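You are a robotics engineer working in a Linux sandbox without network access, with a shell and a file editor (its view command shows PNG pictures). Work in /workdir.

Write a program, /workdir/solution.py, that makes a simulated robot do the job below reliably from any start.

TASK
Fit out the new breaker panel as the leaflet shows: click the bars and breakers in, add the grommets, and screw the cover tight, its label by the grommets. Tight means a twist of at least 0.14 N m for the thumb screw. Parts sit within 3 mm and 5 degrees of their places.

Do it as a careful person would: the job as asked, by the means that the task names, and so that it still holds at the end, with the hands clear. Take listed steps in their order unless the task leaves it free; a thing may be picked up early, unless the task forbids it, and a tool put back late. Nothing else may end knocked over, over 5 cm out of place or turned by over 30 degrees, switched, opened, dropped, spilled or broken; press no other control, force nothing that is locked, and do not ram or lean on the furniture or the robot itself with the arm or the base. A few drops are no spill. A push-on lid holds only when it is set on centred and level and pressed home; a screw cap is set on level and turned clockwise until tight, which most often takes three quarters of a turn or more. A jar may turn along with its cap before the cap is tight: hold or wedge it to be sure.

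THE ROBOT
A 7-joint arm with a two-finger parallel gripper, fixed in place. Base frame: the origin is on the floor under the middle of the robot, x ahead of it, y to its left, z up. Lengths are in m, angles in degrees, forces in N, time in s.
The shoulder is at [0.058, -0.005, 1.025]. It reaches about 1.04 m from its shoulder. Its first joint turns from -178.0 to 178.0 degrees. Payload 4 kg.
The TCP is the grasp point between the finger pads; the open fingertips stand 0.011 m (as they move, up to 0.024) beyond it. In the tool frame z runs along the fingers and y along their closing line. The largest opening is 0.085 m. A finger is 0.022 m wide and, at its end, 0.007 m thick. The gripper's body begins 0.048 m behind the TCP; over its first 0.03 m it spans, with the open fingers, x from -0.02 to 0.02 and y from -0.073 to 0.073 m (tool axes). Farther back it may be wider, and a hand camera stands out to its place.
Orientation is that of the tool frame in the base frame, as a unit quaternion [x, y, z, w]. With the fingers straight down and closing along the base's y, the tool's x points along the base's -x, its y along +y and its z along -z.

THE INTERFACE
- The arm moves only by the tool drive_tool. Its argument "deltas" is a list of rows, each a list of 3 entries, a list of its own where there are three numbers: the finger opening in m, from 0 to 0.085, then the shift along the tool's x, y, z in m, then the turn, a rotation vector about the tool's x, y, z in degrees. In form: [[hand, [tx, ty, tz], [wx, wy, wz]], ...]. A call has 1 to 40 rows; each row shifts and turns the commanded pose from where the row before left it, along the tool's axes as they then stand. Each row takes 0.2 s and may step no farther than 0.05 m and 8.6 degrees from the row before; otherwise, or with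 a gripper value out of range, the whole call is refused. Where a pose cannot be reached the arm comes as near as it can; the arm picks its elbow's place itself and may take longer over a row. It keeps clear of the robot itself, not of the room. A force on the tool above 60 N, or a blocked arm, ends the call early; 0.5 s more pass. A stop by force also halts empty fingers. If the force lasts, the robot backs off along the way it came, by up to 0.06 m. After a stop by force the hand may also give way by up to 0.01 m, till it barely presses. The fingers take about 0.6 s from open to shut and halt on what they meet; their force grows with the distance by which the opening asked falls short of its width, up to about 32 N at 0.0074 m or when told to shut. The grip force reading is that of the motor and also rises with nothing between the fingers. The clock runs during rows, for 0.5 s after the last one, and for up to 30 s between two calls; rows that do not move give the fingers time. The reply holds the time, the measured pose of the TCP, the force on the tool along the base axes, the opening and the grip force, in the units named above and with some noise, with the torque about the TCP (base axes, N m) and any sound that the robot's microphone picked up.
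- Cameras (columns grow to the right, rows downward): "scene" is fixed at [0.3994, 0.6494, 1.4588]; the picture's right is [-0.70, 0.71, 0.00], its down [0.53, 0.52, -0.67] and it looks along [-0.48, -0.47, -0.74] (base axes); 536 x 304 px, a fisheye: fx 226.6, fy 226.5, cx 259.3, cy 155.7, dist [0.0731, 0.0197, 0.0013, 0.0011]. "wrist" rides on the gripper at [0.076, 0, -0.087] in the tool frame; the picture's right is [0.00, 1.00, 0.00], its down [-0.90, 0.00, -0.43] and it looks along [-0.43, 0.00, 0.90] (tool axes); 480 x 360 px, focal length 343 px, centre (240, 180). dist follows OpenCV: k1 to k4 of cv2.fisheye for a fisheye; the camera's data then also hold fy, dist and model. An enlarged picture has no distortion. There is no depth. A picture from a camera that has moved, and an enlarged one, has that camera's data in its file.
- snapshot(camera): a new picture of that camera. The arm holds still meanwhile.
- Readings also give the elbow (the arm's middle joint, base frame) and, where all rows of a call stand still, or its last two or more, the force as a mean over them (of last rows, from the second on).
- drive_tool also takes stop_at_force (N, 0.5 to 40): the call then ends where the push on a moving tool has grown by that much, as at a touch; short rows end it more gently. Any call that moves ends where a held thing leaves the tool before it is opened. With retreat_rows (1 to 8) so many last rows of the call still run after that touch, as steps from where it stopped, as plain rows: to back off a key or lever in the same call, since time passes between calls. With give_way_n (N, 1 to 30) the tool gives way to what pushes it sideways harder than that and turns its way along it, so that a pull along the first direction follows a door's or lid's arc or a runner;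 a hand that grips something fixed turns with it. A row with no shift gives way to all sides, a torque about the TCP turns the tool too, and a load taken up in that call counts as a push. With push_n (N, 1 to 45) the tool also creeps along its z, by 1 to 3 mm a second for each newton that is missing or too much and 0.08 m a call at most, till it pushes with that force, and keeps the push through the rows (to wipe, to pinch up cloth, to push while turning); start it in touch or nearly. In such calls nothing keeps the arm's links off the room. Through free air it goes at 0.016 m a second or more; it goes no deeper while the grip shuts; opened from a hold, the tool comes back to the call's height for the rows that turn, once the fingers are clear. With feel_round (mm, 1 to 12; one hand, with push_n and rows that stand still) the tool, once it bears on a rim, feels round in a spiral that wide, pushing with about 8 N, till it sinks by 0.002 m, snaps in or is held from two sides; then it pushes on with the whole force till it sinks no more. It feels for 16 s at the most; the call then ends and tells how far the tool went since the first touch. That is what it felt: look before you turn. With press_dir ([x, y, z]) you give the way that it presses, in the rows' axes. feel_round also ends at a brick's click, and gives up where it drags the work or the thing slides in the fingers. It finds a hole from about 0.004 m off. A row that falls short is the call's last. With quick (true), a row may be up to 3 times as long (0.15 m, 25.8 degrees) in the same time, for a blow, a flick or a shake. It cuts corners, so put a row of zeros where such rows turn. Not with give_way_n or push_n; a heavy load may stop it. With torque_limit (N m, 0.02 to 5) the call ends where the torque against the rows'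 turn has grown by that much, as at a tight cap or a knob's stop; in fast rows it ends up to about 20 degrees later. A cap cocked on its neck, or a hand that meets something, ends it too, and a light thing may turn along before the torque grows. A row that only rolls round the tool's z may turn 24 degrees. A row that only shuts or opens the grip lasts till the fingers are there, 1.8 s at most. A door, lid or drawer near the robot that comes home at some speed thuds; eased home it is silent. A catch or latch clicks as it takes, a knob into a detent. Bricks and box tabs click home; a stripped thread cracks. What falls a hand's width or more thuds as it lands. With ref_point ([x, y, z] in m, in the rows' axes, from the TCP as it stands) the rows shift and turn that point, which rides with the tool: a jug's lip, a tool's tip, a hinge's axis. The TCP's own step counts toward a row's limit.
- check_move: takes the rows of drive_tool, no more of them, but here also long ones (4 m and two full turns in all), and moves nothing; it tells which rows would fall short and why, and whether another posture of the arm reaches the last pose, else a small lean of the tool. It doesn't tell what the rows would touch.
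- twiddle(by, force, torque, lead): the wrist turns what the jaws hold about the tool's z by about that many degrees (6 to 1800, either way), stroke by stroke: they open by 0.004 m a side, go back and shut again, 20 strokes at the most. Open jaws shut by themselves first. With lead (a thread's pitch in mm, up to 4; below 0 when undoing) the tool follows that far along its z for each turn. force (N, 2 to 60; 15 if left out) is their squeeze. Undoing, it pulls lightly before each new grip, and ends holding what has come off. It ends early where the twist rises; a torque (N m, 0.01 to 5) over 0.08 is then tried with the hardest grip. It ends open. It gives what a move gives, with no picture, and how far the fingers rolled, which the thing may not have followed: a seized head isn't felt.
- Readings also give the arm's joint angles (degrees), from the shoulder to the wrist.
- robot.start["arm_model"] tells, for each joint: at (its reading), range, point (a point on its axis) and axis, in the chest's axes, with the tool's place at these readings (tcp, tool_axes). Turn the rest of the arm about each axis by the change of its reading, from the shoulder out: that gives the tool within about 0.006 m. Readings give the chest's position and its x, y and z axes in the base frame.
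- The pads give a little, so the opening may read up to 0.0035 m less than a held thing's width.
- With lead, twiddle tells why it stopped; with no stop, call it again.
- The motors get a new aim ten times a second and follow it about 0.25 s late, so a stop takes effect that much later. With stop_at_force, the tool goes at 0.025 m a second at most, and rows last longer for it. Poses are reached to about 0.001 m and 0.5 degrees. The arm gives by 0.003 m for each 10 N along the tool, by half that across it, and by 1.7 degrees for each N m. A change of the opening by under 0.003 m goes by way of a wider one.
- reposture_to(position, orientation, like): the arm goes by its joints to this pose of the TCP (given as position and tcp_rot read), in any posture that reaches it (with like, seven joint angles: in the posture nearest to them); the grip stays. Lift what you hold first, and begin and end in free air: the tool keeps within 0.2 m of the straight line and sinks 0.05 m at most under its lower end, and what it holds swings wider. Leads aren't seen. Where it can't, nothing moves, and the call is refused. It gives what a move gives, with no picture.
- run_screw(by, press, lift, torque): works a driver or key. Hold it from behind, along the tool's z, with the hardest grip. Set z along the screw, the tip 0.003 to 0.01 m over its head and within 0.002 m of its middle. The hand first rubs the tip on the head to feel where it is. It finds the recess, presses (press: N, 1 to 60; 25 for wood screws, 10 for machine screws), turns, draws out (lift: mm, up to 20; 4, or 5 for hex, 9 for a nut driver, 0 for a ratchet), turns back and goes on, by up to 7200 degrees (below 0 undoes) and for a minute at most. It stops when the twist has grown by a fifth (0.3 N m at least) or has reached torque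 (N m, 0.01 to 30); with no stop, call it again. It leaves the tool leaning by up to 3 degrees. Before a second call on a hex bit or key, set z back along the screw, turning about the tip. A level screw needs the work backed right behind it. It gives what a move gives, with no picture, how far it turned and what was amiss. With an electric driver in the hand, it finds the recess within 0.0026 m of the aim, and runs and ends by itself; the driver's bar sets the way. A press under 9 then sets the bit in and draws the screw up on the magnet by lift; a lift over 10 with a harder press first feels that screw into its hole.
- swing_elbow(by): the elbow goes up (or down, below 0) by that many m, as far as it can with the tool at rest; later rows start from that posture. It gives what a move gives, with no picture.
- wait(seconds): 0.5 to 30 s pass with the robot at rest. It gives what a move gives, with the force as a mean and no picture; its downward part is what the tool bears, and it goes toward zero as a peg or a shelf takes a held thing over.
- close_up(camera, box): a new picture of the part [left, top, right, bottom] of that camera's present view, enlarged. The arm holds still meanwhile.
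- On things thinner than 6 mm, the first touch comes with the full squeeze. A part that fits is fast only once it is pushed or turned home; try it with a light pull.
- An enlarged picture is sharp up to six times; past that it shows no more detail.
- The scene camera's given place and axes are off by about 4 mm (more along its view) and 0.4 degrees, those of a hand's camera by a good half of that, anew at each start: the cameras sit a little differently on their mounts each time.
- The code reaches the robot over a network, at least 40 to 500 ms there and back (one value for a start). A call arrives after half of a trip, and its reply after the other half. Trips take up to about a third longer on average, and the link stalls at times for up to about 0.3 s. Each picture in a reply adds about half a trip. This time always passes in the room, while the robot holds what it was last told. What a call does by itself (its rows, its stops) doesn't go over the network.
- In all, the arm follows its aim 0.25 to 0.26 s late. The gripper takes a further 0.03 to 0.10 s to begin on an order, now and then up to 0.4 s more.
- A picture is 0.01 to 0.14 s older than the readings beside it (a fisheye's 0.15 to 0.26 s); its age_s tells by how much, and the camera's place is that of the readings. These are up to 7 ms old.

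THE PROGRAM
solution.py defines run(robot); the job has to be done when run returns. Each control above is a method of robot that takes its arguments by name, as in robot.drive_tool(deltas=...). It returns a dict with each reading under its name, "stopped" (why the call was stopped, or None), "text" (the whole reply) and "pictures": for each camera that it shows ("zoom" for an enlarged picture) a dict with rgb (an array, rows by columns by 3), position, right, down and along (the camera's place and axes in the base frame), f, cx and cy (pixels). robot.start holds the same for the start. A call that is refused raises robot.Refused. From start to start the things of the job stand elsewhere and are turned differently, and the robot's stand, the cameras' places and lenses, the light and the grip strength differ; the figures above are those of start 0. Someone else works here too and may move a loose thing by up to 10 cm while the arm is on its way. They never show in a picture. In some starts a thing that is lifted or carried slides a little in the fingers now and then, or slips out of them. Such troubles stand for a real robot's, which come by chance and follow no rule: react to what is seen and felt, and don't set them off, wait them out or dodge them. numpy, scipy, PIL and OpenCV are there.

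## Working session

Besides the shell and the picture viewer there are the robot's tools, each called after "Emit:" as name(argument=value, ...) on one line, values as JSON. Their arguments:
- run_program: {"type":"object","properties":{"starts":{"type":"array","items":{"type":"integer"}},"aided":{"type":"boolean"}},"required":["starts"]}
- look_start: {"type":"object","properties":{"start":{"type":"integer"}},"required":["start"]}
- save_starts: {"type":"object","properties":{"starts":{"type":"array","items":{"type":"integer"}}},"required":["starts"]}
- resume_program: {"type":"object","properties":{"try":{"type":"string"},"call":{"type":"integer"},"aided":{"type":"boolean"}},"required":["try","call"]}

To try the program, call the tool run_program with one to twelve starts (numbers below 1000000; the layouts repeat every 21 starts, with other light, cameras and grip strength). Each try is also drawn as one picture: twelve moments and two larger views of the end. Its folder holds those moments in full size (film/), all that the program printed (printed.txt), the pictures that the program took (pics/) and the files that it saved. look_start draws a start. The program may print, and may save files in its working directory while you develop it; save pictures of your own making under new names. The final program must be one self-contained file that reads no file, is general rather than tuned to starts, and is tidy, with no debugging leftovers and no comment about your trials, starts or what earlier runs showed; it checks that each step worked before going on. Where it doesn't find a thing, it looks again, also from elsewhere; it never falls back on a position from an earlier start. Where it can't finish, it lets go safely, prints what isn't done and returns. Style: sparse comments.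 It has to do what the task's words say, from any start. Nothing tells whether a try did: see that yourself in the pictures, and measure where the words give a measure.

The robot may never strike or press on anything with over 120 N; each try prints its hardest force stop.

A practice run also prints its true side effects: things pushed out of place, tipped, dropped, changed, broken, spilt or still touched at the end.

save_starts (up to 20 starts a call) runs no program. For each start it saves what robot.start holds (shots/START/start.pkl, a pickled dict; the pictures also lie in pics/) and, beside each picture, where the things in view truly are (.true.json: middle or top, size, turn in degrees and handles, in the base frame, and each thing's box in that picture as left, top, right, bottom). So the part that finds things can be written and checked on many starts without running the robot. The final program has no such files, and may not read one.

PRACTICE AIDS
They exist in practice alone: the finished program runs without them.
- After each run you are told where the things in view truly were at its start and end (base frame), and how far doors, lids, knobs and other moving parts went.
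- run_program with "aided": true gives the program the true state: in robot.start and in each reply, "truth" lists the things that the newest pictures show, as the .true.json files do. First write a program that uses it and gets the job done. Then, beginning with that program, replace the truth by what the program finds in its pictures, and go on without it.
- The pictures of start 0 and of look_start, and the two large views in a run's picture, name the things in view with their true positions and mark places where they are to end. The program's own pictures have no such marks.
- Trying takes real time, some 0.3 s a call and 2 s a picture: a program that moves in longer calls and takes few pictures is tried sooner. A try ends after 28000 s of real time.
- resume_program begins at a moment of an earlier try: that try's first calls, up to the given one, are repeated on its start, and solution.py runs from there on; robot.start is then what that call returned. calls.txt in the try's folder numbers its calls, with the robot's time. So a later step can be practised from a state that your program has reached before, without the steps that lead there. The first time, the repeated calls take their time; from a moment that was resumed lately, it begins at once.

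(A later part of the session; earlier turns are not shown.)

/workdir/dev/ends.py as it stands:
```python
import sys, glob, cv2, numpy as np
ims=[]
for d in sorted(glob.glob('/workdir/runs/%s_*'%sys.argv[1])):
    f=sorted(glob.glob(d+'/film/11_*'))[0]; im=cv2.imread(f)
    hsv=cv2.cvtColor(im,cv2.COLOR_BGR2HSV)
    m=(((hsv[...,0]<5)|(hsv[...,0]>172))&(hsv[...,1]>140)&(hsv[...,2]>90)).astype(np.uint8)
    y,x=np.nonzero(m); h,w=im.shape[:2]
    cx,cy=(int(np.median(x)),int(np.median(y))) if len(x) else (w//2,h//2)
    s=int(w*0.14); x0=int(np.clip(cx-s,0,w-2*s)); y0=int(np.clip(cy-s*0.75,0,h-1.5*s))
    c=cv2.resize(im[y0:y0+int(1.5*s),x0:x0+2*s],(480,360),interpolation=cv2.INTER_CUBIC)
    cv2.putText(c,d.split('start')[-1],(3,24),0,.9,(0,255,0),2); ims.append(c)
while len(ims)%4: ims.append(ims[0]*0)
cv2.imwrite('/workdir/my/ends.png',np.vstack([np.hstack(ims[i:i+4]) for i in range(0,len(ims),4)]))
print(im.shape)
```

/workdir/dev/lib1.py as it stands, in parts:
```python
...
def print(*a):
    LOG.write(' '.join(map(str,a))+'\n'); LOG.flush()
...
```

Emit:
run_program(starts=[246,247,248,249,250,251,254,259,265,266,273,274])

```text
start 246: the program ran to its end; ended at 1437 s after 763 calls; force stops 0; side effects: none; picture: runs/035_start246/film.png
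truly, at the start (base frame, m): cable grommet middle [0.615, -0.023, 0.752], turned 112.0 degrees; cable grommet middle [0.688, -0.041, 0.752], turned -94.0 degrees; cable grommet middle [0.764, -0.099, 0.752], turned -169.0 degrees; panel cover middle [0.916, -0.166, 0.77], turned 45.0 degrees; neutral bar middle [0.452, 0.055, 0.748], turned 131.0 degrees; ground bar middle [0.558, 0.074, 0.748], turned -29.0 degrees; main breaker middle [0.414, 0.172, 0.775], turned 36.0 degrees; double breaker middle [0.332, 0.387, 0.775], turned -34.0 degrees; breaker middle [0.566, 0.293, 0.775], turned -113.0 degrees; breaker middle [0.509, 0.174, 0.775], turned -46.0 degrees; breaker middle [0.388, 0.31, 0.775], turned -44.0 degrees; breaker middle [0.466, 0.31, 0.775], turned -40.0 degrees; breaker middle [0.543, 0.503, 0.775], turned -71.0 degrees; breaker middle [0.545, 0.403, 0.775], turned 96.0 degrees; breaker middle [0.682, 0.33, 0.775], turned 97.0 degrees; breaker middle [0.492, 0.256, 0.775], turned -47.0 degrees
truly, at the end (base frame, m): cable grommet middle [0.613, 0.09, 0.794], turned 135.0 degrees; cable grommet middle [0.67, 0.033, 0.794], turned 135.0 degrees; cable grommet middle [0.726, -0.024, 0.794], turned 135.0 degrees; panel cover middle [0.736, 0.099, 0.818], turned -45.0 degrees; main breaker middle [0.668, 0.166, 0.789], turned -45.0 degrees; double breaker middle [0.695, 0.14, 0.789], turned -45.0 degrees; breaker middle [0.715, 0.119, 0.789], turned -45.0 degrees; breaker middle [0.729, 0.106, 0.789], turned -45.0 degrees; breaker middle [0.796, 0.039, 0.789], turned -45.0 degrees; breaker middle [0.756, 0.079, 0.789], turned -45.0 degrees; breaker middle [0.769, 0.066, 0.789], turned -45.0 degrees; breaker middle [0.809, 0.025, 0.789], turned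 -45.0 degrees; breaker middle [0.742, 0.093, 0.789], turned -45.0 degrees; breaker middle [0.782, 0.052, 0.789], turned -45.0 degrees; thumb screw middle [0.573, 0.145, 0.81], turned 130.0 degrees; thumb screw middle [0.689, 0.261, 0.81], turned -5.0 degrees
The panel is fitted out and its cover is tight.

start 247: the program ran to its end; ended at 1384 s after 707 calls; force stops 0; side effects: none; picture: runs/035_start247/film.png
truly, at the start (base frame, m): cable grommet middle [0.566, 0.078, 0.752], turned -55.0 degrees; cable grommet middle [0.531, 0.123, 0.752], turned 9.0 degrees; cable grommet middle [0.633, 0.013, 0.752], turned -139.0 degrees; panel cover middle [0.831, -0.031, 0.77], turned 51.0 degrees; neutral bar middle [0.36, 0.132, 0.748], turned 122.0 degrees; ground bar middle [0.434, 0.183, 0.748], turned 168.0 degrees; main breaker middle [0.338, 0.273, 0.775], turned -34.0 degrees; double breaker middle [0.206, 0.38, 0.775], turned 34.0 degrees; breaker middle [0.535, 0.58, 0.775], turned 79.0 degrees; breaker middle [0.455, 0.352, 0.775], turned -148.0 degrees; breaker middle [0.2, 0.522, 0.775], turned -122.0 degrees; breaker middle [0.27, 0.487, 0.775], turned 147.0 degrees; breaker middle [0.444, 0.555, 0.775], turned -179.0 degrees; breaker middle [0.453, 0.463, 0.775], turned -31.0 degrees; breaker middle [0.542, 0.448, 0.775], turned -58.0 degrees; breaker middle [0.338, 0.366, 0.775], turned -38.0 degrees
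truly, at the end (base frame, m): cable grommet middle [0.563, 0.14, 0.794], turned -45.0 degrees; cable grommet middle [0.621, 0.083, 0.794], turned -45.0 degrees; panel cover middle [0.63, 0.205, 0.818], turned -45.0 degrees; main breaker middle [0.562, 0.272, 0.789], turned -45.0 degrees; double breaker middle [0.589, 0.246, 0.789], turned -45.0 degrees; breaker middle [0.609, 0.225, 0.789], turned -45.0 degrees; breaker middle [0.623, 0.212, 0.789], turned -45.0 degrees; breaker middle [0.69, 0.145, 0.789], turned -45.0 degrees; breaker middle [0.663, 0.172, 0.789], turned -45.0 degrees; breaker middle [0.649, 0.185, 0.789], turned -45.0 degrees; breaker middle [0.676, 0.158, 0.789], turned -45.0 degrees; breaker middle [0.636, 0.199, 0.789], turned -45.0 degrees; breaker middle [0.703, 0.131, 0.789], turned -45.0 degrees; thumb screw middle [0.467, 0.251, 0.81], turned -161.0 degrees; thumb screw middle [0.583, 0.367, 0.81], turned 154.0 degrees; thumb screw middle [0.675, 0.043, 0.81], turned 27.0 degrees
The panel is fitted out and its cover is tight.

start 248: the program ran to its end; ended at 880 s after 428 calls; force stops 0; side effects: none; picture: runs/035_start248/film.png
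truly, at the start (base frame, m): cable grommet middle [0.604, 0.101, 0.752], turned -43.0 degrees; cable grommet middle [0.672, 0.057, 0.752], turned -37.0 degrees; cable grommet middle [0.805, 0.039, 0.752], turned -155.0 degrees; panel cover middle [0.88, -0.06, 0.77], turned 45.0 degrees; neutral bar middle [0.418, 0.175, 0.748], turned 171.0 degrees; ground bar middle [0.529, 0.18, 0.748], turned 125.0 degrees; main breaker middle [0.351, 0.274, 0.775], turned -13.0 degrees; double breaker middle [0.288, 0.367, 0.775], turned -158.0 degrees; breaker middle [0.606, 0.439, 0.775], turned 134.0 degrees; breaker middle [0.505, 0.336, 0.775], turned -44.0 degrees; breaker middle [0.361, 0.458, 0.775], turned -93.0 degrees; breaker middle [0.402, 0.389, 0.775], turned -53.0 degrees; breaker middle [0.426, 0.593, 0.775], turned -14.0 degrees; breaker middle [0.623, 0.525, 0.775], turned -58.0 degrees; breaker middle [0.619, 0.383, 0.775], turned -50.0 degrees; breaker middle [0.496, 0.415, 0.775], turned 144.0 degrees
truly, at the end (base frame, m): cable grommet middle [0.604, 0.101, 0.752], turned -43.0 degrees; cable grommet middle [0.672, 0.057, 0.752], turned -37.0 degrees; cable grommet middle [0.805, 0.039, 0.752], turned -155.0 degrees; panel cover middle [0.88, -0.06, 0.77], turned 45.0 degrees; neutral bar middle [0.746, 0.251, 0.78], turned -45.0 degrees; ground bar middle [0.654, 0.159, 0.78], turned 135.0 degrees; main breaker middle [0.633, 0.272, 0.789], turned -45.0 degrees; double breaker middle [0.66, 0.246, 0.789], turned -45.0 degrees; breaker middle [0.68, 0.225, 0.789], turned -45.0 degrees; breaker middle [0.693, 0.212, 0.789], turned -45.0 degrees; breaker middle [0.76, 0.145, 0.789], turned -45.0 degrees; breaker middle [0.72, 0.185, 0.789],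 turned -45.0 degrees; breaker middle [0.734, 0.172, 0.789], turned -45.0 degrees; breaker middle [0.751, 0.084, 0.771], turned -51.0 degrees; breaker middle [0.707, 0.199, 0.789], turned -44.0 degrees; breaker middle [0.747, 0.158, 0.789], turned -45.0 degrees
Trying again: the blue breaker slipped out of the fingers.
Stopped: there is no grip for the blue breaker.
Not done: blue breaker not fitted, grommet not fitted, grommet not fitted, grommet not fitted, cover not fitted, thumb screw not fitted, thumb screw not fitted, thumb screw not fitted, thumb screw not fitted.

start 249: the program ran to its end; ended at 1371 s after 739 calls; force stops 0; side effects: none; picture: runs/035_start249/film.png
truly, at the start (base frame, m): cable grommet middle [0.633, -0.042, 0.752], turned 132.0 degrees; cable grommet middle [0.592, 0.045, 0.752], turned 7.0 degrees; cable grommet middle [0.671, -0.067, 0.752], turned -165.0 degrees; panel cover middle [0.845, -0.095, 0.77], turned 45.0 degrees; neutral bar middle [0.422, 0.125, 0.748], turned -51.0 degrees; ground bar middle [0.486, 0.148, 0.748], turned -39.0 degrees; main breaker middle [0.278, 0.254, 0.775], turned -166.0 degrees; double breaker middle [0.234, 0.378, 0.775], turned 127.0 degrees; breaker middle [0.508, 0.33, 0.775], turned -41.0 degrees; breaker middle [0.497, 0.254, 0.775], turned 147.0 degrees; breaker middle [0.344, 0.421, 0.775], turned -19.0 degrees; breaker middle [0.347, 0.208, 0.775], turned 144.0 degrees; breaker middle [0.48, 0.586, 0.775], turned 169.0 degrees; breaker middle [0.505, 0.506, 0.775], turned -73.0 degrees; breaker middle [0.595, 0.385, 0.775], turned 98.0 degrees; breaker middle [0.409, 0.288, 0.775], turned -44.0 degrees
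truly, at the end (base frame, m): cable grommet middle [0.599, 0.104, 0.794], turned 135.0 degrees; cable grommet middle [0.542, 0.161, 0.794], turned -45.0 degrees; cable grommet middle [0.656, 0.048, 0.794], turned 135.0 degrees; panel cover middle [0.664, 0.171, 0.818], turned -45.0 degrees; main breaker middle [0.597, 0.237, 0.789], turned -45.0 degrees; double breaker middle [0.624, 0.21, 0.789], turned -45.0 degrees; breaker middle [0.644, 0.19, 0.789], turned -45.0 degrees; breaker middle [0.658, 0.177, 0.789], turned -45.0 degrees; breaker middle [0.725, 0.11, 0.789], turned -45.0 degrees; breaker middle [0.685, 0.15, 0.789], turned -45.0 degrees; breaker middle [0.698, 0.136, 0.789], turned -46.0 degrees; breaker middle [0.739, 0.096, 0.789], turned -45.0 degrees; breaker middle [0.671, 0.163, 0.789], turned -45.0 degrees; breaker middle [0.712, 0.123, 0.789], turned -45.0 degrees; thumb screw middle [0.503, 0.216, 0.81], turned -112.0 degrees; thumb screw middle [0.619, 0.332, 0.81], turned 170.0 degrees
The panel is fitted out and its cover is tight.

start 250: the program ran to its end; ended at 1639 s after 879 calls; force stops 0; side effects: none; picture: runs/035_start250/film.png
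truly, at the start (base frame, m): cable grommet middle [0.666, -0.017, 0.752], turned 49.0 degrees; cable grommet middle [0.7, -0.079, 0.752], turned 28.0 degrees; cable grommet middle [0.85, -0.081, 0.752], turned 148.0 degrees; panel cover middle [0.946, -0.227, 0.77], turned -143.0 degrees; neutral bar middle [0.558, -0.069, 0.748], turned -44.0 degrees; ground bar middle [0.537, 0.064, 0.748], turned -47.0 degrees; main breaker middle [0.386, 0.207, 0.775], turned -46.0 degrees; double breaker middle [0.342, 0.294, 0.775], turned 177.0 degrees; breaker middle [0.578, 0.336, 0.775], turned -42.0 degrees; breaker middle [0.521, 0.172, 0.775], turned 53.0 degrees; breaker middle [0.486, 0.464, 0.775], turned -34.0 degrees; breaker middle [0.486, 0.327, 0.775], turned -57.0 degrees; breaker middle [0.468, 0.378, 0.775], turned -50.0 degrees; breaker middle [0.668, 0.485, 0.775], turned -117.0 degrees; breaker middle [0.685, 0.318, 0.775], turned -100.0 degrees; breaker middle [0.436, 0.185, 0.775], turned -46.0 degrees
truly, at the end (base frame, m): cable grommet middle [0.614, 0.09, 0.794], turned 135.0 degrees; cable grommet middle [0.67, 0.033, 0.794], turned -45.0 degrees; cable grommet middle [0.726, -0.024, 0.794], turned 135.0 degrees; panel cover middle [0.735, 0.1, 0.818], turned -45.0 degrees; main breaker middle [0.668, 0.166, 0.789], turned -45.0 degrees; double breaker middle [0.695, 0.14, 0.789], turned -45.0 degrees; breaker middle [0.715, 0.119, 0.789], turned -45.0 degrees; breaker middle [0.729, 0.106, 0.789], turned -45.0 degrees; breaker middle [0.796, 0.039, 0.789], turned -45.0 degrees; breaker middle [0.756, 0.079, 0.789], turned -45.0 degrees; breaker middle [0.769, 0.066, 0.789], turned -45.0 degrees; breaker middle [0.809, 0.025, 0.789],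 turned -44.0 degrees; breaker middle [0.742, 0.093, 0.789], turned -45.0 degrees; breaker middle [0.782, 0.052, 0.789], turned -45.0 degrees; thumb screw middle [0.573, 0.145, 0.81], turned -112.0 degrees; thumb screw middle [0.689, 0.261, 0.81], turned -41.0 degrees
The panel is fitted out and its cover is tight.

start 251: the program ran to its end; ended at 1387 s after 712 calls; force stops 0; side effects: none; picture: runs/035_start251/film.png
truly, at the start (base frame, m): panel cover middle [0.455, -0.752, 0.77], turned -16.0 degrees; neutral bar middle [0.294, -0.296, 0.748], turned -90.0 degrees; ground bar middle [0.381, -0.238, 0.748], turned -154.0 degrees; main breaker middle [0.287, -0.152, 0.775], turned -114.0 degrees; double breaker middle [0.282, -0.009, 0.775], turned 159.0 degrees; breaker middle [0.566, -0.133, 0.775], turned 109.0 degrees; breaker middle [0.428, -0.155, 0.775], turned -73.0 degrees; breaker middle [0.372, 0.004, 0.775], turned -177.0 degrees; breaker middle [0.433, 0.023, 0.775], turned 156.0 degrees; breaker middle [0.669, -0.021, 0.775], turned -114.0 degrees; breaker middle [0.522, -0.05, 0.775], turned 135.0 degrees; breaker middle [0.592, -0.234, 0.775], turned -149.0 degrees; breaker middle [0.407, -0.093, 0.775], turned -81.0 degrees
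truly, at the end (base frame, m): panel cover middle [0.491, -0.4, 0.818], turned -90.0 degrees; main breaker middle [0.49, -0.305, 0.789], turned -90.0 degrees; double breaker middle [0.49, -0.343, 0.789], turned -90.0 degrees; thumb screw middle [0.572, -0.253, 0.81], turned 101.0 degrees
The panel is fitted out and its cover is tight.

start 254: the program ran to its end; ended at 1627 s after 748 calls; force stops 0; side effects: none; picture: runs/035_start254/film.png
truly, at the start (base frame, m): cable grommet middle [0.393, -0.396, 0.752], turned 22.0 degrees; cable grommet middle [0.412, -0.477, 0.752], turned -86.0 degrees; cable grommet middle [0.52, -0.553, 0.752], turned -23.0 degrees; neutral bar middle [0.31, -0.25, 0.748], turned -86.0 degrees; ground bar middle [0.391, -0.261, 0.748], turned 112.0 degrees; main breaker middle [0.366, -0.102, 0.775], turned -112.0 degrees; double breaker middle [0.372, -0.015, 0.775], turned 124.0 degrees; breaker middle [0.701, -0.105, 0.775], turned -65.0 degrees; breaker middle [0.485, -0.107, 0.775], turned -96.0 degrees; breaker middle [0.431, 0.098, 0.775], turned 44.0 degrees; breaker middle [0.477, -0.013, 0.775], turned -88.0 degrees; breaker middle [0.614, -0.02, 0.775], turned -92.0 degrees; breaker middle [0.706, -0.006, 0.775], turned -18.0 degrees; breaker middle [0.589, -0.128, 0.775], turned 43.0 degrees; breaker middle [0.481, -0.054, 0.775], turned -89.0 degrees; thumb screw middle [0.309, -0.366, 0.754], turned -46.0 degrees
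truly, at the end (base frame, m): cable grommet middle [0.447, -0.27, 0.794], turned 90.0 degrees; cable grommet middle [0.447, -0.35, 0.794], turned -90.0 degrees; cable grommet middle [0.447, -0.431, 0.794], turned -90.0 degrees; panel cover middle [0.54, -0.351, 0.818], turned -90.0 degrees; main breaker middle [0.54, -0.255, 0.789], turned -90.0 degrees; double breaker middle [0.54, -0.293, 0.789], turned -90.0 degrees; breaker middle [0.54, -0.322, 0.789], turned -90.0 degrees; breaker middle [0.54, -0.341, 0.789], turned -90.0 degrees; breaker middle [0.54, -0.436, 0.789], turned -90.0 degrees; breaker middle [0.54, -0.398, 0.789], turned -90.0 degrees; breaker middle [0.54, -0.379, 0.789], turned -90.0 degrees; breaker middle [0.54, -0.455, 0.789], turned -90.0 degrees; breaker middle [0.54, -0.36, 0.789], turned -90.0 degrees; breaker middle [0.54, -0.417, 0.789], turned -90.0 degrees; thumb screw middle [0.458, -0.203, 0.81], turned -85.0 degrees; thumb screw middle [0.458, -0.497, 0.81], turned -88.0 degrees
The panel is fitted out and its cover is tight.

start 259: the program ran to its end; ended at 1524 s after 868 calls; force stops 0; side effects: none; picture: runs/035_start259/film.png
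truly, at the start (base frame, m): cable grommet middle [0.381, -0.463, 0.752], turned -130.0 degrees; cable grommet middle [0.402, -0.524, 0.752], turned 72.0 degrees; cable grommet middle [0.404, -0.611, 0.752], turned 33.0 degrees; panel cover middle [0.503, -0.847, 0.752], turned -83.0 degrees; neutral bar middle [0.352, -0.345, 0.748], turned -89.0 degrees; ground bar middle [0.407, -0.359, 0.748], turned -100.0 degrees; main breaker middle [0.332, -0.179, 0.775], turned 167.0 degrees; double breaker middle [0.386, -0.082, 0.775], turned -89.0 degrees; breaker middle [0.704, -0.194, 0.775], turned -92.0 degrees; breaker middle [0.457, -0.231, 0.775], turned -55.0 degrees; breaker middle [0.473, -0.007, 0.775], turned -118.0 degrees; breaker middle [0.57, -0.124, 0.775], turned -10.0 degrees; breaker middle [0.692, -0.004, 0.775], turned 133.0 degrees; breaker middle [0.648, -0.107, 0.775], turned -122.0 degrees; breaker middle [0.647, -0.276, 0.775], turned -148.0 degrees; breaker middle [0.437, -0.134, 0.775], turned -92.0 degrees
truly, at the end (base frame, m): panel cover middle [0.539, -0.45, 0.818], turned -90.0 degrees; main breaker middle [0.54, -0.355, 0.789], turned -90.0 degrees; double breaker middle [0.54, -0.393, 0.789], turned -90.0 degrees; breaker middle [0.54, -0.422, 0.789], turned -90.0 degrees; thumb screw middle [0.622, -0.303, 0.81], turned 72.0 degrees
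The panel is fitted out and its cover is tight.

start 265: the program ran to its end; ended at 1542 s after 830 calls; force stops 0; side effects: none; picture: runs/035_start265/film.png
truly, at the start (base frame, m): cable grommet middle [0.605, 0.075, 0.752], turned 92.0 degrees; cable grommet middle [0.685, -0.111, 0.752], turned -156.0 degrees; panel cover middle [0.951, -0.082, 0.77], turned 42.0 degrees; neutral bar middle [0.49, 0.163, 0.748], turned 125.0 degrees; ground bar middle [0.543, 0.193, 0.748], turned -45.0 degrees; main breaker middle [0.367, 0.245, 0.775], turned -115.0 degrees; double breaker middle [0.251, 0.363, 0.775], turned -62.0 degrees; breaker middle [0.622, 0.469, 0.775], turned -23.0 degrees; breaker middle [0.5, 0.322, 0.775], turned -110.0 degrees; breaker middle [0.335, 0.44, 0.775], turned -44.0 degrees; breaker middle [0.405, 0.398, 0.775], turned -43.0 degrees; breaker middle [0.433, 0.578, 0.775], turned -173.0 degrees; breaker middle [0.546, 0.578, 0.775], turned -58.0 degrees; breaker middle [0.543, 0.406, 0.775], turned 174.0 degrees; breaker middle [0.503, 0.477, 0.775], turned -25.0 degrees; thumb screw middle [0.542, 0.052, 0.754], turned 115.0 degrees
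truly, at the end (base frame, m): cable grommet middle [0.578, 0.196, 0.794], turned 135.0 degrees; cable grommet middle [0.691, 0.083, 0.794], turned -45.0 degrees; cable grommet middle [0.635, 0.139, 0.794], turned -45.0 degrees; panel cover middle [0.699, 0.205, 0.818], turned -45.0 degrees; main breaker middle [0.633, 0.272, 0.789], turned -45.0 degrees; double breaker middle [0.66, 0.245, 0.789], turned -45.0 degrees; breaker middle [0.68, 0.225, 0.789], turned -45.0 degrees; breaker middle [0.693, 0.212, 0.789], turned -45.0 degrees; breaker middle [0.76, 0.145, 0.789], turned -45.0 degrees; breaker middle [0.72, 0.185, 0.789], turned -45.0 degrees; breaker middle [0.734, 0.171, 0.789], turned -45.0 degrees; breaker middle [0.774, 0.131, 0.789], turned -45.0 degrees; breaker middle [0.707, 0.198, 0.789], turned -45.0 degrees; breaker middle [0.747, 0.158, 0.789], turned -45.0 degrees; thumb screw middle [0.654, 0.367, 0.81], turned 99.0 degrees; thumb screw middle [0.538, 0.251, 0.81], turned 117.0 degrees
Trying again: the double breaker slipped out of the fingers.
The panel is fitted out and its cover is tight.

start 266: the program ran to its end; ended at 1877 s after 977 calls; force stops 0; side effects: none; picture: runs/035_start266/film.png
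truly, at the start (base frame, m): cable grommet middle [0.67, 0.013, 0.752], turned -36.0 degrees; cable grommet middle [0.695, -0.037, 0.752], turned -31.0 degrees; cable grommet middle [0.801, -0.181, 0.752], turned -48.0 degrees; panel cover middle [1.017, -0.172, 0.765], turned -51.0 degrees; neutral bar middle [0.58, -0.092, 0.748], turned 134.0 degrees; ground bar middle [0.582, -0.009, 0.748], turned -28.0 degrees; main breaker middle [0.503, 0.119, 0.775], turned 137.0 degrees; double breaker middle [0.398, 0.159, 0.775], turned 7.0 degrees; breaker middle [0.624, 0.25, 0.775], turned -137.0 degrees; breaker middle [0.582, 0.162, 0.775], turned -113.0 degrees; breaker middle [0.341, 0.256, 0.775], turned -38.0 degrees; breaker middle [0.471, 0.262, 0.775], turned -51.0 degrees; breaker middle [0.507, 0.414, 0.775], turned -67.0 degrees; breaker middle [0.63, 0.392, 0.775], turned -74.0 degrees; breaker middle [0.691, 0.293, 0.775], turned 78.0 degrees; breaker middle [0.519, 0.23, 0.775], turned -31.0 degrees
truly, at the end (base frame, m): cable grommet middle [0.648, 0.055, 0.794], turned -45.0 degrees; cable grommet middle [0.706, -0.002, 0.794], turned -45.0 degrees; cable grommet middle [0.761, -0.058, 0.794], turned -45.0 degrees; panel cover middle [0.772, 0.064, 0.818], turned -45.0 degrees; main breaker middle [0.704, 0.131, 0.789], turned -45.0 degrees; double breaker middle [0.73, 0.104, 0.789], turned -45.0 degrees; breaker middle [0.751, 0.084, 0.789], turned -45.0 degrees; breaker middle [0.764, 0.071, 0.789], turned -45.0 degrees; breaker middle [0.831, 0.003, 0.789], turned -45.0 degrees; breaker middle [0.791, 0.043, 0.789], turned -45.0 degrees; breaker middle [0.804, 0.03, 0.789], turned -45.0 degrees; breaker middle [0.845, -0.01, 0.789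], turned -45.0 degrees; breaker middle [0.777, 0.057, 0.789], turned -45.0 degrees; breaker middle [0.818, 0.017, 0.789], turned -45.0 degrees; thumb screw middle [0.609, 0.11, 0.81], turned 113.0 degrees; thumb screw middle [0.725, 0.226, 0.81], turned -36.0 degrees
Trying again: the cover is not where it was.
The panel is fitted out and its cover is tight.

start 273: the program ran to its end; ended at 1897 s after 895 calls; force stops 0; side effects: none; picture: runs/035_start273/film.png
truly, at the start (base frame, m): cable grommet middle [0.657, -0.045, 0.752], turned 147.0 degrees; cable grommet middle [0.73, -0.139, 0.752], turned 180.0 degrees; cable grommet middle [0.806, -0.178, 0.752], turned -140.0 degrees; panel cover middle [0.982, -0.23, 0.77], turned -118.0 degrees; neutral bar middle [0.528, -0.009, 0.748], turned 95.0 degrees; ground bar middle [0.563, 0.06, 0.748], turned -45.0 degrees; main breaker middle [0.421, 0.118, 0.775], turned -71.0 degrees; double breaker middle [0.326, 0.278, 0.775], turned -108.0 degrees; breaker middle [0.628, 0.377, 0.775], turned -51.0 degrees; breaker middle [0.549, 0.161, 0.775], turned 39.0 degrees; breaker middle [0.448, 0.326, 0.775], turned -156.0 degrees; breaker middle [0.414, 0.228, 0.775], turned 152.0 degrees; breaker middle [0.574, 0.485, 0.775], turned -97.0 degrees; breaker middle [0.593, 0.405, 0.775], turned 134.0 degrees; breaker middle [0.693, 0.263, 0.775], turned -173.0 degrees; breaker middle [0.566, 0.253, 0.775], turned 17.0 degrees
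truly, at the end (base frame, m): cable grommet middle [0.648, 0.055, 0.794], turned 135.0 degrees; cable grommet middle [0.705, -0.003, 0.794], turned 135.0 degrees; cable grommet middle [0.762, -0.059, 0.794], turned 135.0 degrees; panel cover middle [0.769, 0.064, 0.818], turned -45.0 degrees; main breaker middle [0.704, 0.131, 0.789], turned -44.0 degrees; double breaker middle [0.73, 0.104, 0.789], turned -45.0 degrees; breaker middle [0.751, 0.084, 0.789], turned -46.0 degrees; breaker middle [0.764, 0.071, 0.789], turned -45.0 degrees; breaker middle [0.831, 0.004, 0.789], turned -45.0 degrees; breaker middle [0.791, 0.044, 0.789], turned -45.0 degrees; breaker middle [0.804, 0.03, 0.789], turned -45.0 degrees; breaker middle [0.845, -0.01, 0.789], turned -45.0 degrees; breaker middle [0.777, 0.057, 0.789], turned -45.0 degrees; breaker middle [0.818, 0.017, 0.789], turned -45.0 degrees; thumb screw middle [0.609, 0.11, 0.81], turned 26.0 degrees; thumb screw middle [0.725, 0.226, 0.81], turned -90.0 degrees
The panel is fitted out and its cover is tight.

start 274: the program ran to its end; ended at 1741 s after 970 calls; force stops 0; side effects: none; picture: runs/035_start274/film.png
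truly, at the start (base frame, m): cable grommet middle [0.404, -0.424, 0.752], turned 68.0 degrees; cable grommet middle [0.428, -0.525, 0.752], turned -112.0 degrees; cable grommet middle [0.424, -0.575, 0.752], turned -76.0 degrees; panel cover middle [0.508, -0.831, 0.764], turned -123.0 degrees; neutral bar middle [0.329, -0.377, 0.748], turned -87.0 degrees; ground bar middle [0.389, -0.299, 0.748], turned -102.0 degrees; main breaker middle [0.353, -0.183, 0.775], turned -92.0 degrees; double breaker middle [0.338, -0.006, 0.775], turned 171.0 degrees; breaker middle [0.71, -0.24, 0.775], turned 119.0 degrees; breaker middle [0.475, -0.225, 0.775], turned -88.0 degrees; breaker middle [0.529, -0.053, 0.775], turned -129.0 degrees; breaker middle [0.703, -0.104, 0.775], turned -45.0 degrees; breaker middle [0.555, -0.12, 0.775], turned -99.0 degrees; breaker middle [0.603, -0.179, 0.775], turned -73.0 degrees; breaker middle [0.473, -0.179, 0.775], turned -83.0 degrees; thumb screw middle [0.335, -0.476, 0.757], turned -90.0 degrees
truly, at the end (base frame, m): cable grommet middle [0.447, -0.37, 0.794], turned 90.0 degrees; cable grommet middle [0.447, -0.53, 0.794], turned -89.0 degrees; cable grommet middle [0.447, -0.45, 0.794], turned -90.0 degrees; panel cover middle [0.54, -0.451, 0.818], turned -90.0 degrees; main breaker middle [0.54, -0.355, 0.789], turned -90.0 degrees; double breaker middle [0.54, -0.393, 0.789], turned -90.0 degrees; breaker middle [0.54, -0.422, 0.789], turned -90.0 degrees; breaker middle [0.54, -0.441, 0.789], turned -90.0 degrees; breaker middle [0.54, -0.536, 0.789], turned -90.0 degrees; breaker middle [0.54, -0.498, 0.789], turned -90.0 degrees; breaker middle [0.54, -0.479, 0.789], turned -89.0 degrees; breaker middle [0.54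, -0.555, 0.789], turned -90.0 degrees; breaker middle [0.54, -0.459, 0.789], turned -90.0 degrees; breaker middle [0.54, -0.517, 0.789], turned -90.0 degrees; thumb screw middle [0.458, -0.303, 0.81], turned -90.0 degrees; thumb screw middle [0.622, -0.303, 0.81], turned -84.0 degrees
Trying again: the grommet was missed.
The panel is fitted out and its cover is tight.
```

```bash
cd /workdir && cp solution.py my/solution_035.py && rm -rf my/src_035 && cp -r src my/src_035 && python3 dev/ends.py 035; tail -45 runs/035_start248/calls.txt; ls runs/035_start248/pics | tail -30; cat dev/hook.py; cat dev/x9.py
```

```text
(400, 640, 3)
384 772.2 s snapshot
385 774.0 s drive_tool
386 775.1 s drive_tool
387 776.2 s drive_tool
388 777.3 s drive_tool
389 778.4 s drive_tool
390 779.5 s drive_tool
391 781.4 s drive_tool
392 782.9 s drive_tool
393 784.6 s drive_tool
394 786.3 s drive_tool
395 786.5 s snapshot
396 793.0 s drive_tool
397 793.2 s snapshot
398 794.5 s drive_tool
399 796.8 s drive_tool
400 798.1 s drive_tool
401 799.0 s drive_tool
402 803.0 s drive_tool
403 803.9 s drive_tool
404 804.0 s snapshot
405 805.4 s drive_tool
406 806.7 s drive_tool
407 807.9 s drive_tool
408 809.6 s drive_tool
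409 811.3 s drive_tool
410 814.9 s drive_tool
411 815.1 s snapshot
412 816.6 s drive_tool
413 818.9 s drive_tool
414 820.0 s drive_tool
415 820.9 s drive_tool
416 828.0 s drive_tool
417 829.5 s drive_tool
418 830.8 s drive_tool
419 832.5 s drive_tool
420 832.7 s snapshot
421 835.5 s drive_tool
422 835.6 s snapshot
423 842.9 s drive_tool
424 843.1 s snapshot
425 845.6 s drive_tool
426 845.8 s snapshot
427 878.6 s drive_tool
428 879.5 s drive_tool
388_wrist.json
388_wrist.png
399_wrist.json
399_wrist.png
401_wrist.json
401_wrist.png
409_wrist.json
409_wrist.png
417_wrist.json
417_wrist.png
419_wrist.json
419_wrist.png
428_wrist.json
428_wrist.png
440_wrist.json
440_wrist.png
442_wrist.json
442_wrist.png
449_wrist.json
449_wrist.png
456_wrist.json
456_wrist.png
466_wrist.json
466_wrist.png
468_wrist.json
468_wrist.png
470_wrist.json
470_wrist.png
472_wrist.json
472_wrist.png


import time, pickle, os, traceback
np.set_printoptions(suppress=True, linewidth=250, precision=2)
LOG=open('log.txt','w'); CLOCK=[0,0.0]; T0=time.process_time()
def fmt(a):
    if isinstance(a,(float,np.floating)): return '%.3g'%a
    if isinstance(a,np.ndarray): return '['+' '.join('%.*f'%(1 if np.abs(a).max()>1.01 else 3,x) for x in a.ravel())+']'
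    if isinstance(a,list): return '['+' '.join(map(fmt,a))+']'
    return str(a)
def log(*a): LOG.write('%d %.0f/%.0f '%(CLOCK[0],CLOCK[1],time.process_time()-T0)+' '.join(map(fmt,a))+'\n'); LOG.flush()
def state(s): return dict(panel=(s.panel.p,s.panel.R),table=s.table,mount=(s.arm.mount.p,s.arm.mount.R),tone=s.arm.tone,gain=s.arm.gain,bias=s.arm.bias,lens=(s.arm.lens.p,s.arm.lens.R),width=s.arm.width,opening=s.arm.opening,
    arm=(s.arm.shoulder,s.arm.upper,s.arm.fore,s.arm.wrist),tool=(s.arm.reading.p,s.arm.reading.R),things=[(t.shape.name,None if t.pose is None else (t.pose.p,t.pose.R),t.placed) for t in s.things],call=CLOCK[0])
def keep(s,kind,view,shape,pose):
    with open('keep.pkl','ab') as f: pickle.dump(dict(state(s),kind=kind,shape=shape.name,pose=(pose.p,pose.R)),f)
def checkpoint(s,name):
    s.arm.hold_still(1); pickle.dump(state(s),open(f'state_{name}.pkl','wb')); log('CHECKPOINT',name)
def restore(s,path):
    d=pickle.load(open(path,'rb')); a=s.arm
    s.panel,s.table,a.mount,a.tone,a.opening,s.surveyed=Pose(*d['panel']),d['table'],Pose(*d['mount']),d['tone'],d['opening'],True
    for t,(n,p,placed) in zip(sorted(s.things,key=lambda t:t.shape.name),sorted(d['things'],key=lambda t:t[0])): t.pose,t.placed=p and Pose(*p),placed
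    CLOCK[0]=d['call']; a.bias=d.get('bias',EYE); a.aim=a.pose
def note(*a):
    with open('notes.pkl','ab') as f: pickle.dump((CLOCK[0],)+a,f)
class Spy:
    def __init__(s,robot,first=None):
        s.robot,s.start,s.Refused=robot,robot.start,robot.Refused
        if first: s.start={**pickle.load(open(first,'rb')),**{k:v for k,v in robot.start.items() if k!='pictures'}}
        else: pickle.dump(dict(robot.start),open('start.pkl','wb'))
    def __getattr__(s,name):
        def call(**k):
            CLOCK[0]+=1; r=getattr(s.robot,name)(**k); CLOCK[1]=r.get('t',CLOCK[1]); s.last=r; return r
        return call
def resumed(robot,first,path,filled=15):
    spy=Spy(robot,first); spy.start=pickle.load(open(first,'rb'))
    s=Fitter(spy); s.arm.read(robot.wait(seconds=0.5)); restore(s,path); CLOCK[0]+=1; s.arm.opening=min(s.arm.width,0.085)
    for seat in s.seats[:filled]:
        seat.thing=min((t for t in s.things if t.shape is seat.shape),key=lambda t:np.linalg.norm(t.pose.p-s.panel.of(seat.spot))); seat.thing.fast=seat.clicks
    return s
def run(robot):
    s=resumed(robot,'/workdir/shots/245/start.pkl','/workdir/my/s245_before.pkl'); arm=s.arm
    try:
        s.install(s.seats[15]); log('FILLED'); s.stand_clear()
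    except Exception: log(traceback.format_exc())
```

View /workdir/my/ends.png

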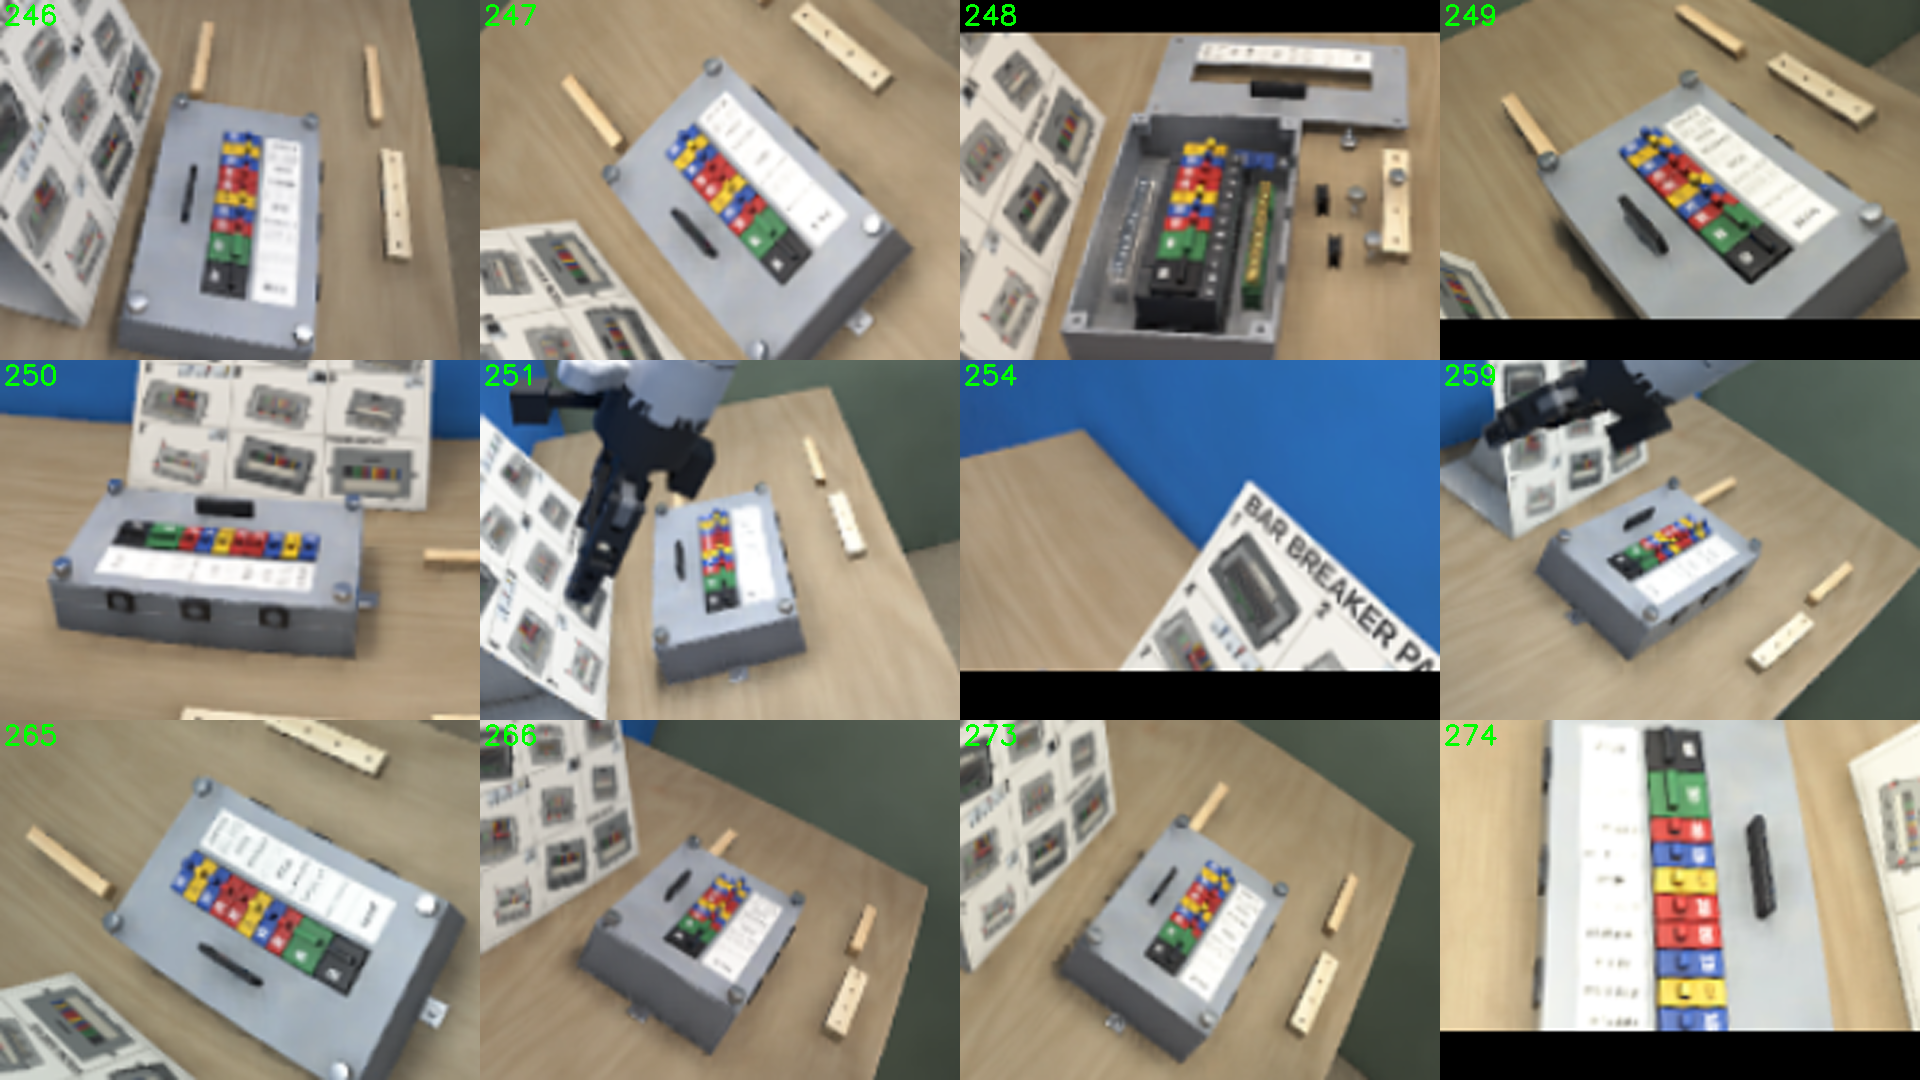

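```bash
cd /workdir && python3 - <<'E'
import cv2, numpy as np, glob
ims=[cv2.imread(f'runs/035_start248/pics/{n}_wrist.png') for n in (456,466,468,470,472)]
for s in (254,274):
    im=cv2.imread(f'runs/035_start{s}/film.png'); print(im.shape)
ims=[cv2.resize(i,(640,480),interpolation=cv2.INTER_CUBIC) for i in ims]+[np.zeros((480,640,3),np.uint8)]
cv2.imwrite('my/m.png',np.vstack([np.hstack(ims[:3]),np.hstack(ims[3:])]))
out=[]
for s in (254,274):
    im=cv2.imread(f'runs/035_start{s}/film.png'); out.append(im[int(im.shape[0]*0.58):])
w=min(o.shape[1] for o in out)
cv2.imwrite('my/m2.png',np.vstack([o[:,:w] for o in out]))
E
cat dev/x8.py; cat dev/x7.py; cat dev/build.sh; ls dev my | head -150
```

```text
(1000, 1280, 3)
(1000, 1280, 3)
real_run=run
def run(robot):
    try: real_run(Spy(robot))
    except Exception: log(traceback.format_exc()); print(traceback.format_exc())
real_run=run
RNG=np.random.default_rng(int(abs(hash(os.getcwd()))%100000))
def truth_of(s):
    r=s.arm.robot; out=[]
    for t in r.truths: 
        if 'centre' in t: out.append(t)
    return out
class Spy2(Spy):
    truths=[]
    def __getattr__(s,name):
        def call(**k):
            CLOCK[0]+=1; r=getattr(s.robot,name)(**k); CLOCK[1]=r.get('t',CLOCK[1]); s.last=r
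            if name=='snapshot' and r.get('truth'): s.truths=r['truth']
            return r
        return call
_carry=Fitter.carry
DROPPED=set()
def carry(s,pose,over=()):
    arm,thing=s.arm,s.held; goal=s.panel.inverse().of(pose.p)/MM
    inside=abs(goal[0])<160 and abs(goal[1])<96; key=(thing.shape.name,round(goal[0]))
    chance=0.75 if 'breaker' in thing.shape.name else 0.5 if 'bar' in thing.shape.name else 0
    if inside and key not in DROPPED:
        DROPPED.add(key)
        if RNG.random()<chance:
            stops=s.way(pose*s.hold,s.load(thing.shape,s.hold,s.width),s.solids(thing),0.014,laden=True,over=over)
            if stops:
                route=arm.route(stops,step=0.02); P=s.panel.inverse().of((route*s.hold.inverse()).of([thing.shape.middle])[:,0])/MM
                ks=np.nonzero((np.abs(P[:,0])<200)&(np.abs(P[:,1])<125))[0]; k=max(int(RNG.choice(ks)),1)
                steps=route[:-1].inverse()*route[1:]
                rows=[[arm.opening,a.tolist(),b.tolist()] for a,b in zip(steps.p,turn_vector(steps.R))][:k+1]
                for r in rows[-2:]: r[0]=min(s.width+0.03,0.085)
                rows+=[[rows[-1][0],STILL,STILL]]*3
                for f in range(0,len(rows),40): arm.read(arm.robot.drive_tool(deltas=rows[f:f+40]))
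                arm.aim=arm.pose; arm.opening=0.085; s.forced=thing; log('FORCED')
                s.check_grip()
    _carry(s,pose,over)
Fitter.carry=carry
_seek=Scout.seek
def true_one(s,thing):
    name={'red':'breaker','blue':'breaker','yellow':'breaker'}.get(thing.shape.name.split()[0],thing.shape.name)
    c=[t for t in truth_of(s) if t['name']==name or name in ('grommet','cover') and name in t['name']]
    c=[t for t in c if all(np.linalg.norm(o.middle-t['centre'])>0.008 for o in s.known(thing))]
    return min(c,key=lambda t:np.linalg.norm(np.array(t['centre'])-thing.last)) if c else None
def seek(s,thing):
    if thing.last is None: return _seek(s,thing)
    first=CLOCK[0]; st=state(s); last=thing.last; global WIDE_TOUR
    W,WIDE_TOUR=WIDE_TOUR,()
    try: _seek(s,thing)
    except Failure: pass
    WIDE_TOUR=W
    t=true_one(s,thing)
    if t is None and thing.pose is None: log('VERDICT unseen'); return _seek(s,thing)
    err=np.linalg.norm(thing.middle-t['centre'])/MM if t and thing.pose is not None else 999
    log('VERDICT',thing.shape.name,'OK' if err<4 else 'BAD',float(err),t and s.panel.inverse().of(t['centre'])/MM,t and t['tilt'],'calls',CLOCK[0]-first)
    if t and err>=4:
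        c=np.array(t['centre']); thing.pose=thing.shape.resting(*c[:2],c[2]-0.035,EYE)
        views=s.look_twice(c,0.23); views+=s.look_twice(c,0.23,views); thing.pose=None
        found=[f for _ in range(3) for f in s.hunt(thing,views,c,0.07) if np.linalg.norm(f.pose.of(thing.shape.middle)-c)<0.005]
        if found: thing.pose,thing.views=max(found,key=lambda f:f.merit).pose,views
        log('HELPED',bool(found))
    note('seek',st,first,thing.shape.name,last,t,None if thing.pose is None else (thing.pose.p,thing.pose.R))
    if thing.pose is None: raise Failure('truth did not help')
Scout.seek=seek
def fit_out(s):
    s.survey()
    for count,seat in enumerate(s.seats[:NSEATS],1):
        for earlier in s.seats[:count]:
            if not earlier.filled: s.install(earlier)
        log('FILLED',count-1)
NSEATS=20
Fitter.fit_out=fit_out
def run(robot):
    try: real_run(Spy2(robot))
    except Exception: log(traceback.format_exc()); print(traceback.format_exc())
#!/bin/bash
cd /workdir; cat src/*.py dev/hook.py "$@" > solution.py; python3 -c "import ast;ast.parse(open('solution.py').read())" && wc -l solution.py
dev:
ba.py
build.sh
c1.py
c2.py
c3.py
e1.py
e2.py
e3.py
e4.py
e5.py
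e6.py
ends.py
final.py
fw.py
hn.py
hook.py
lg.sh
lib0.py
lib1.py
mont.py
sub.py
t1.py
t10.py
t11.py
t12.py
t13.py
t14.py
t15.py
t16.py
t17.py
t18.py
t19.py
t2.py
t20.py
t21.py
t22.py
t23.py
t24.py
t25.py
t26.py
t27.py
t28.py
t29.py
t3.py
t30.py
t31.py
t32.py
t33.py
t34.py
t35.py
t36.py
t37.py
t38.py
t39.py
t4.py
t40.py
t41.py
t42.py
t43.py
t44.py
t45.py
t46.py
t47.py
t48.py
t49.py
t5.py
t50.py
t51.py
t52.py
t53.py
t54.py
t55.py
t56.py
t57.py
t58.py
t59.py
t6.py
t60.py
t61.py
t62.py
t63.py
t64.py
t65.py
t66.py
t67.py
t68.py
t69.py
t7.py
t70.py
t71.py
t72.py
t73.py
t74.py
t75.py
t76.py
t77.py
t78.py
t79.py
t8.py
t80.py
t81.py
t82.py
t9.py
t90.py
t91.py
t92.py
t93.py
t94.py
t95.py
t96.py
undef.py
vis.py
x1.py
x2.py
x3.py
x4.py
x5.py
x6.py
x7.py
x8.py
x9.py

my:
H2.npy
cal2.npz
ends.png
f_rough.py
gt019.pkl
lay_0.pkl
lay_1.pkl
lay_10.pkl
lay_11.pkl
lay_12.pkl
lay_13.pkl
lay_14.pkl
lay_15.pkl
lay_16.pkl
lay_17.pkl
lay_18.pkl
lay_19.pkl
lay_2.pkl
lay_20.pkl
lay_3.pkl
lay_4.pkl
lay_5.pkl
lay_6.pkl
lay_7.pkl
lay_8.pkl
lay_9.pkl
```

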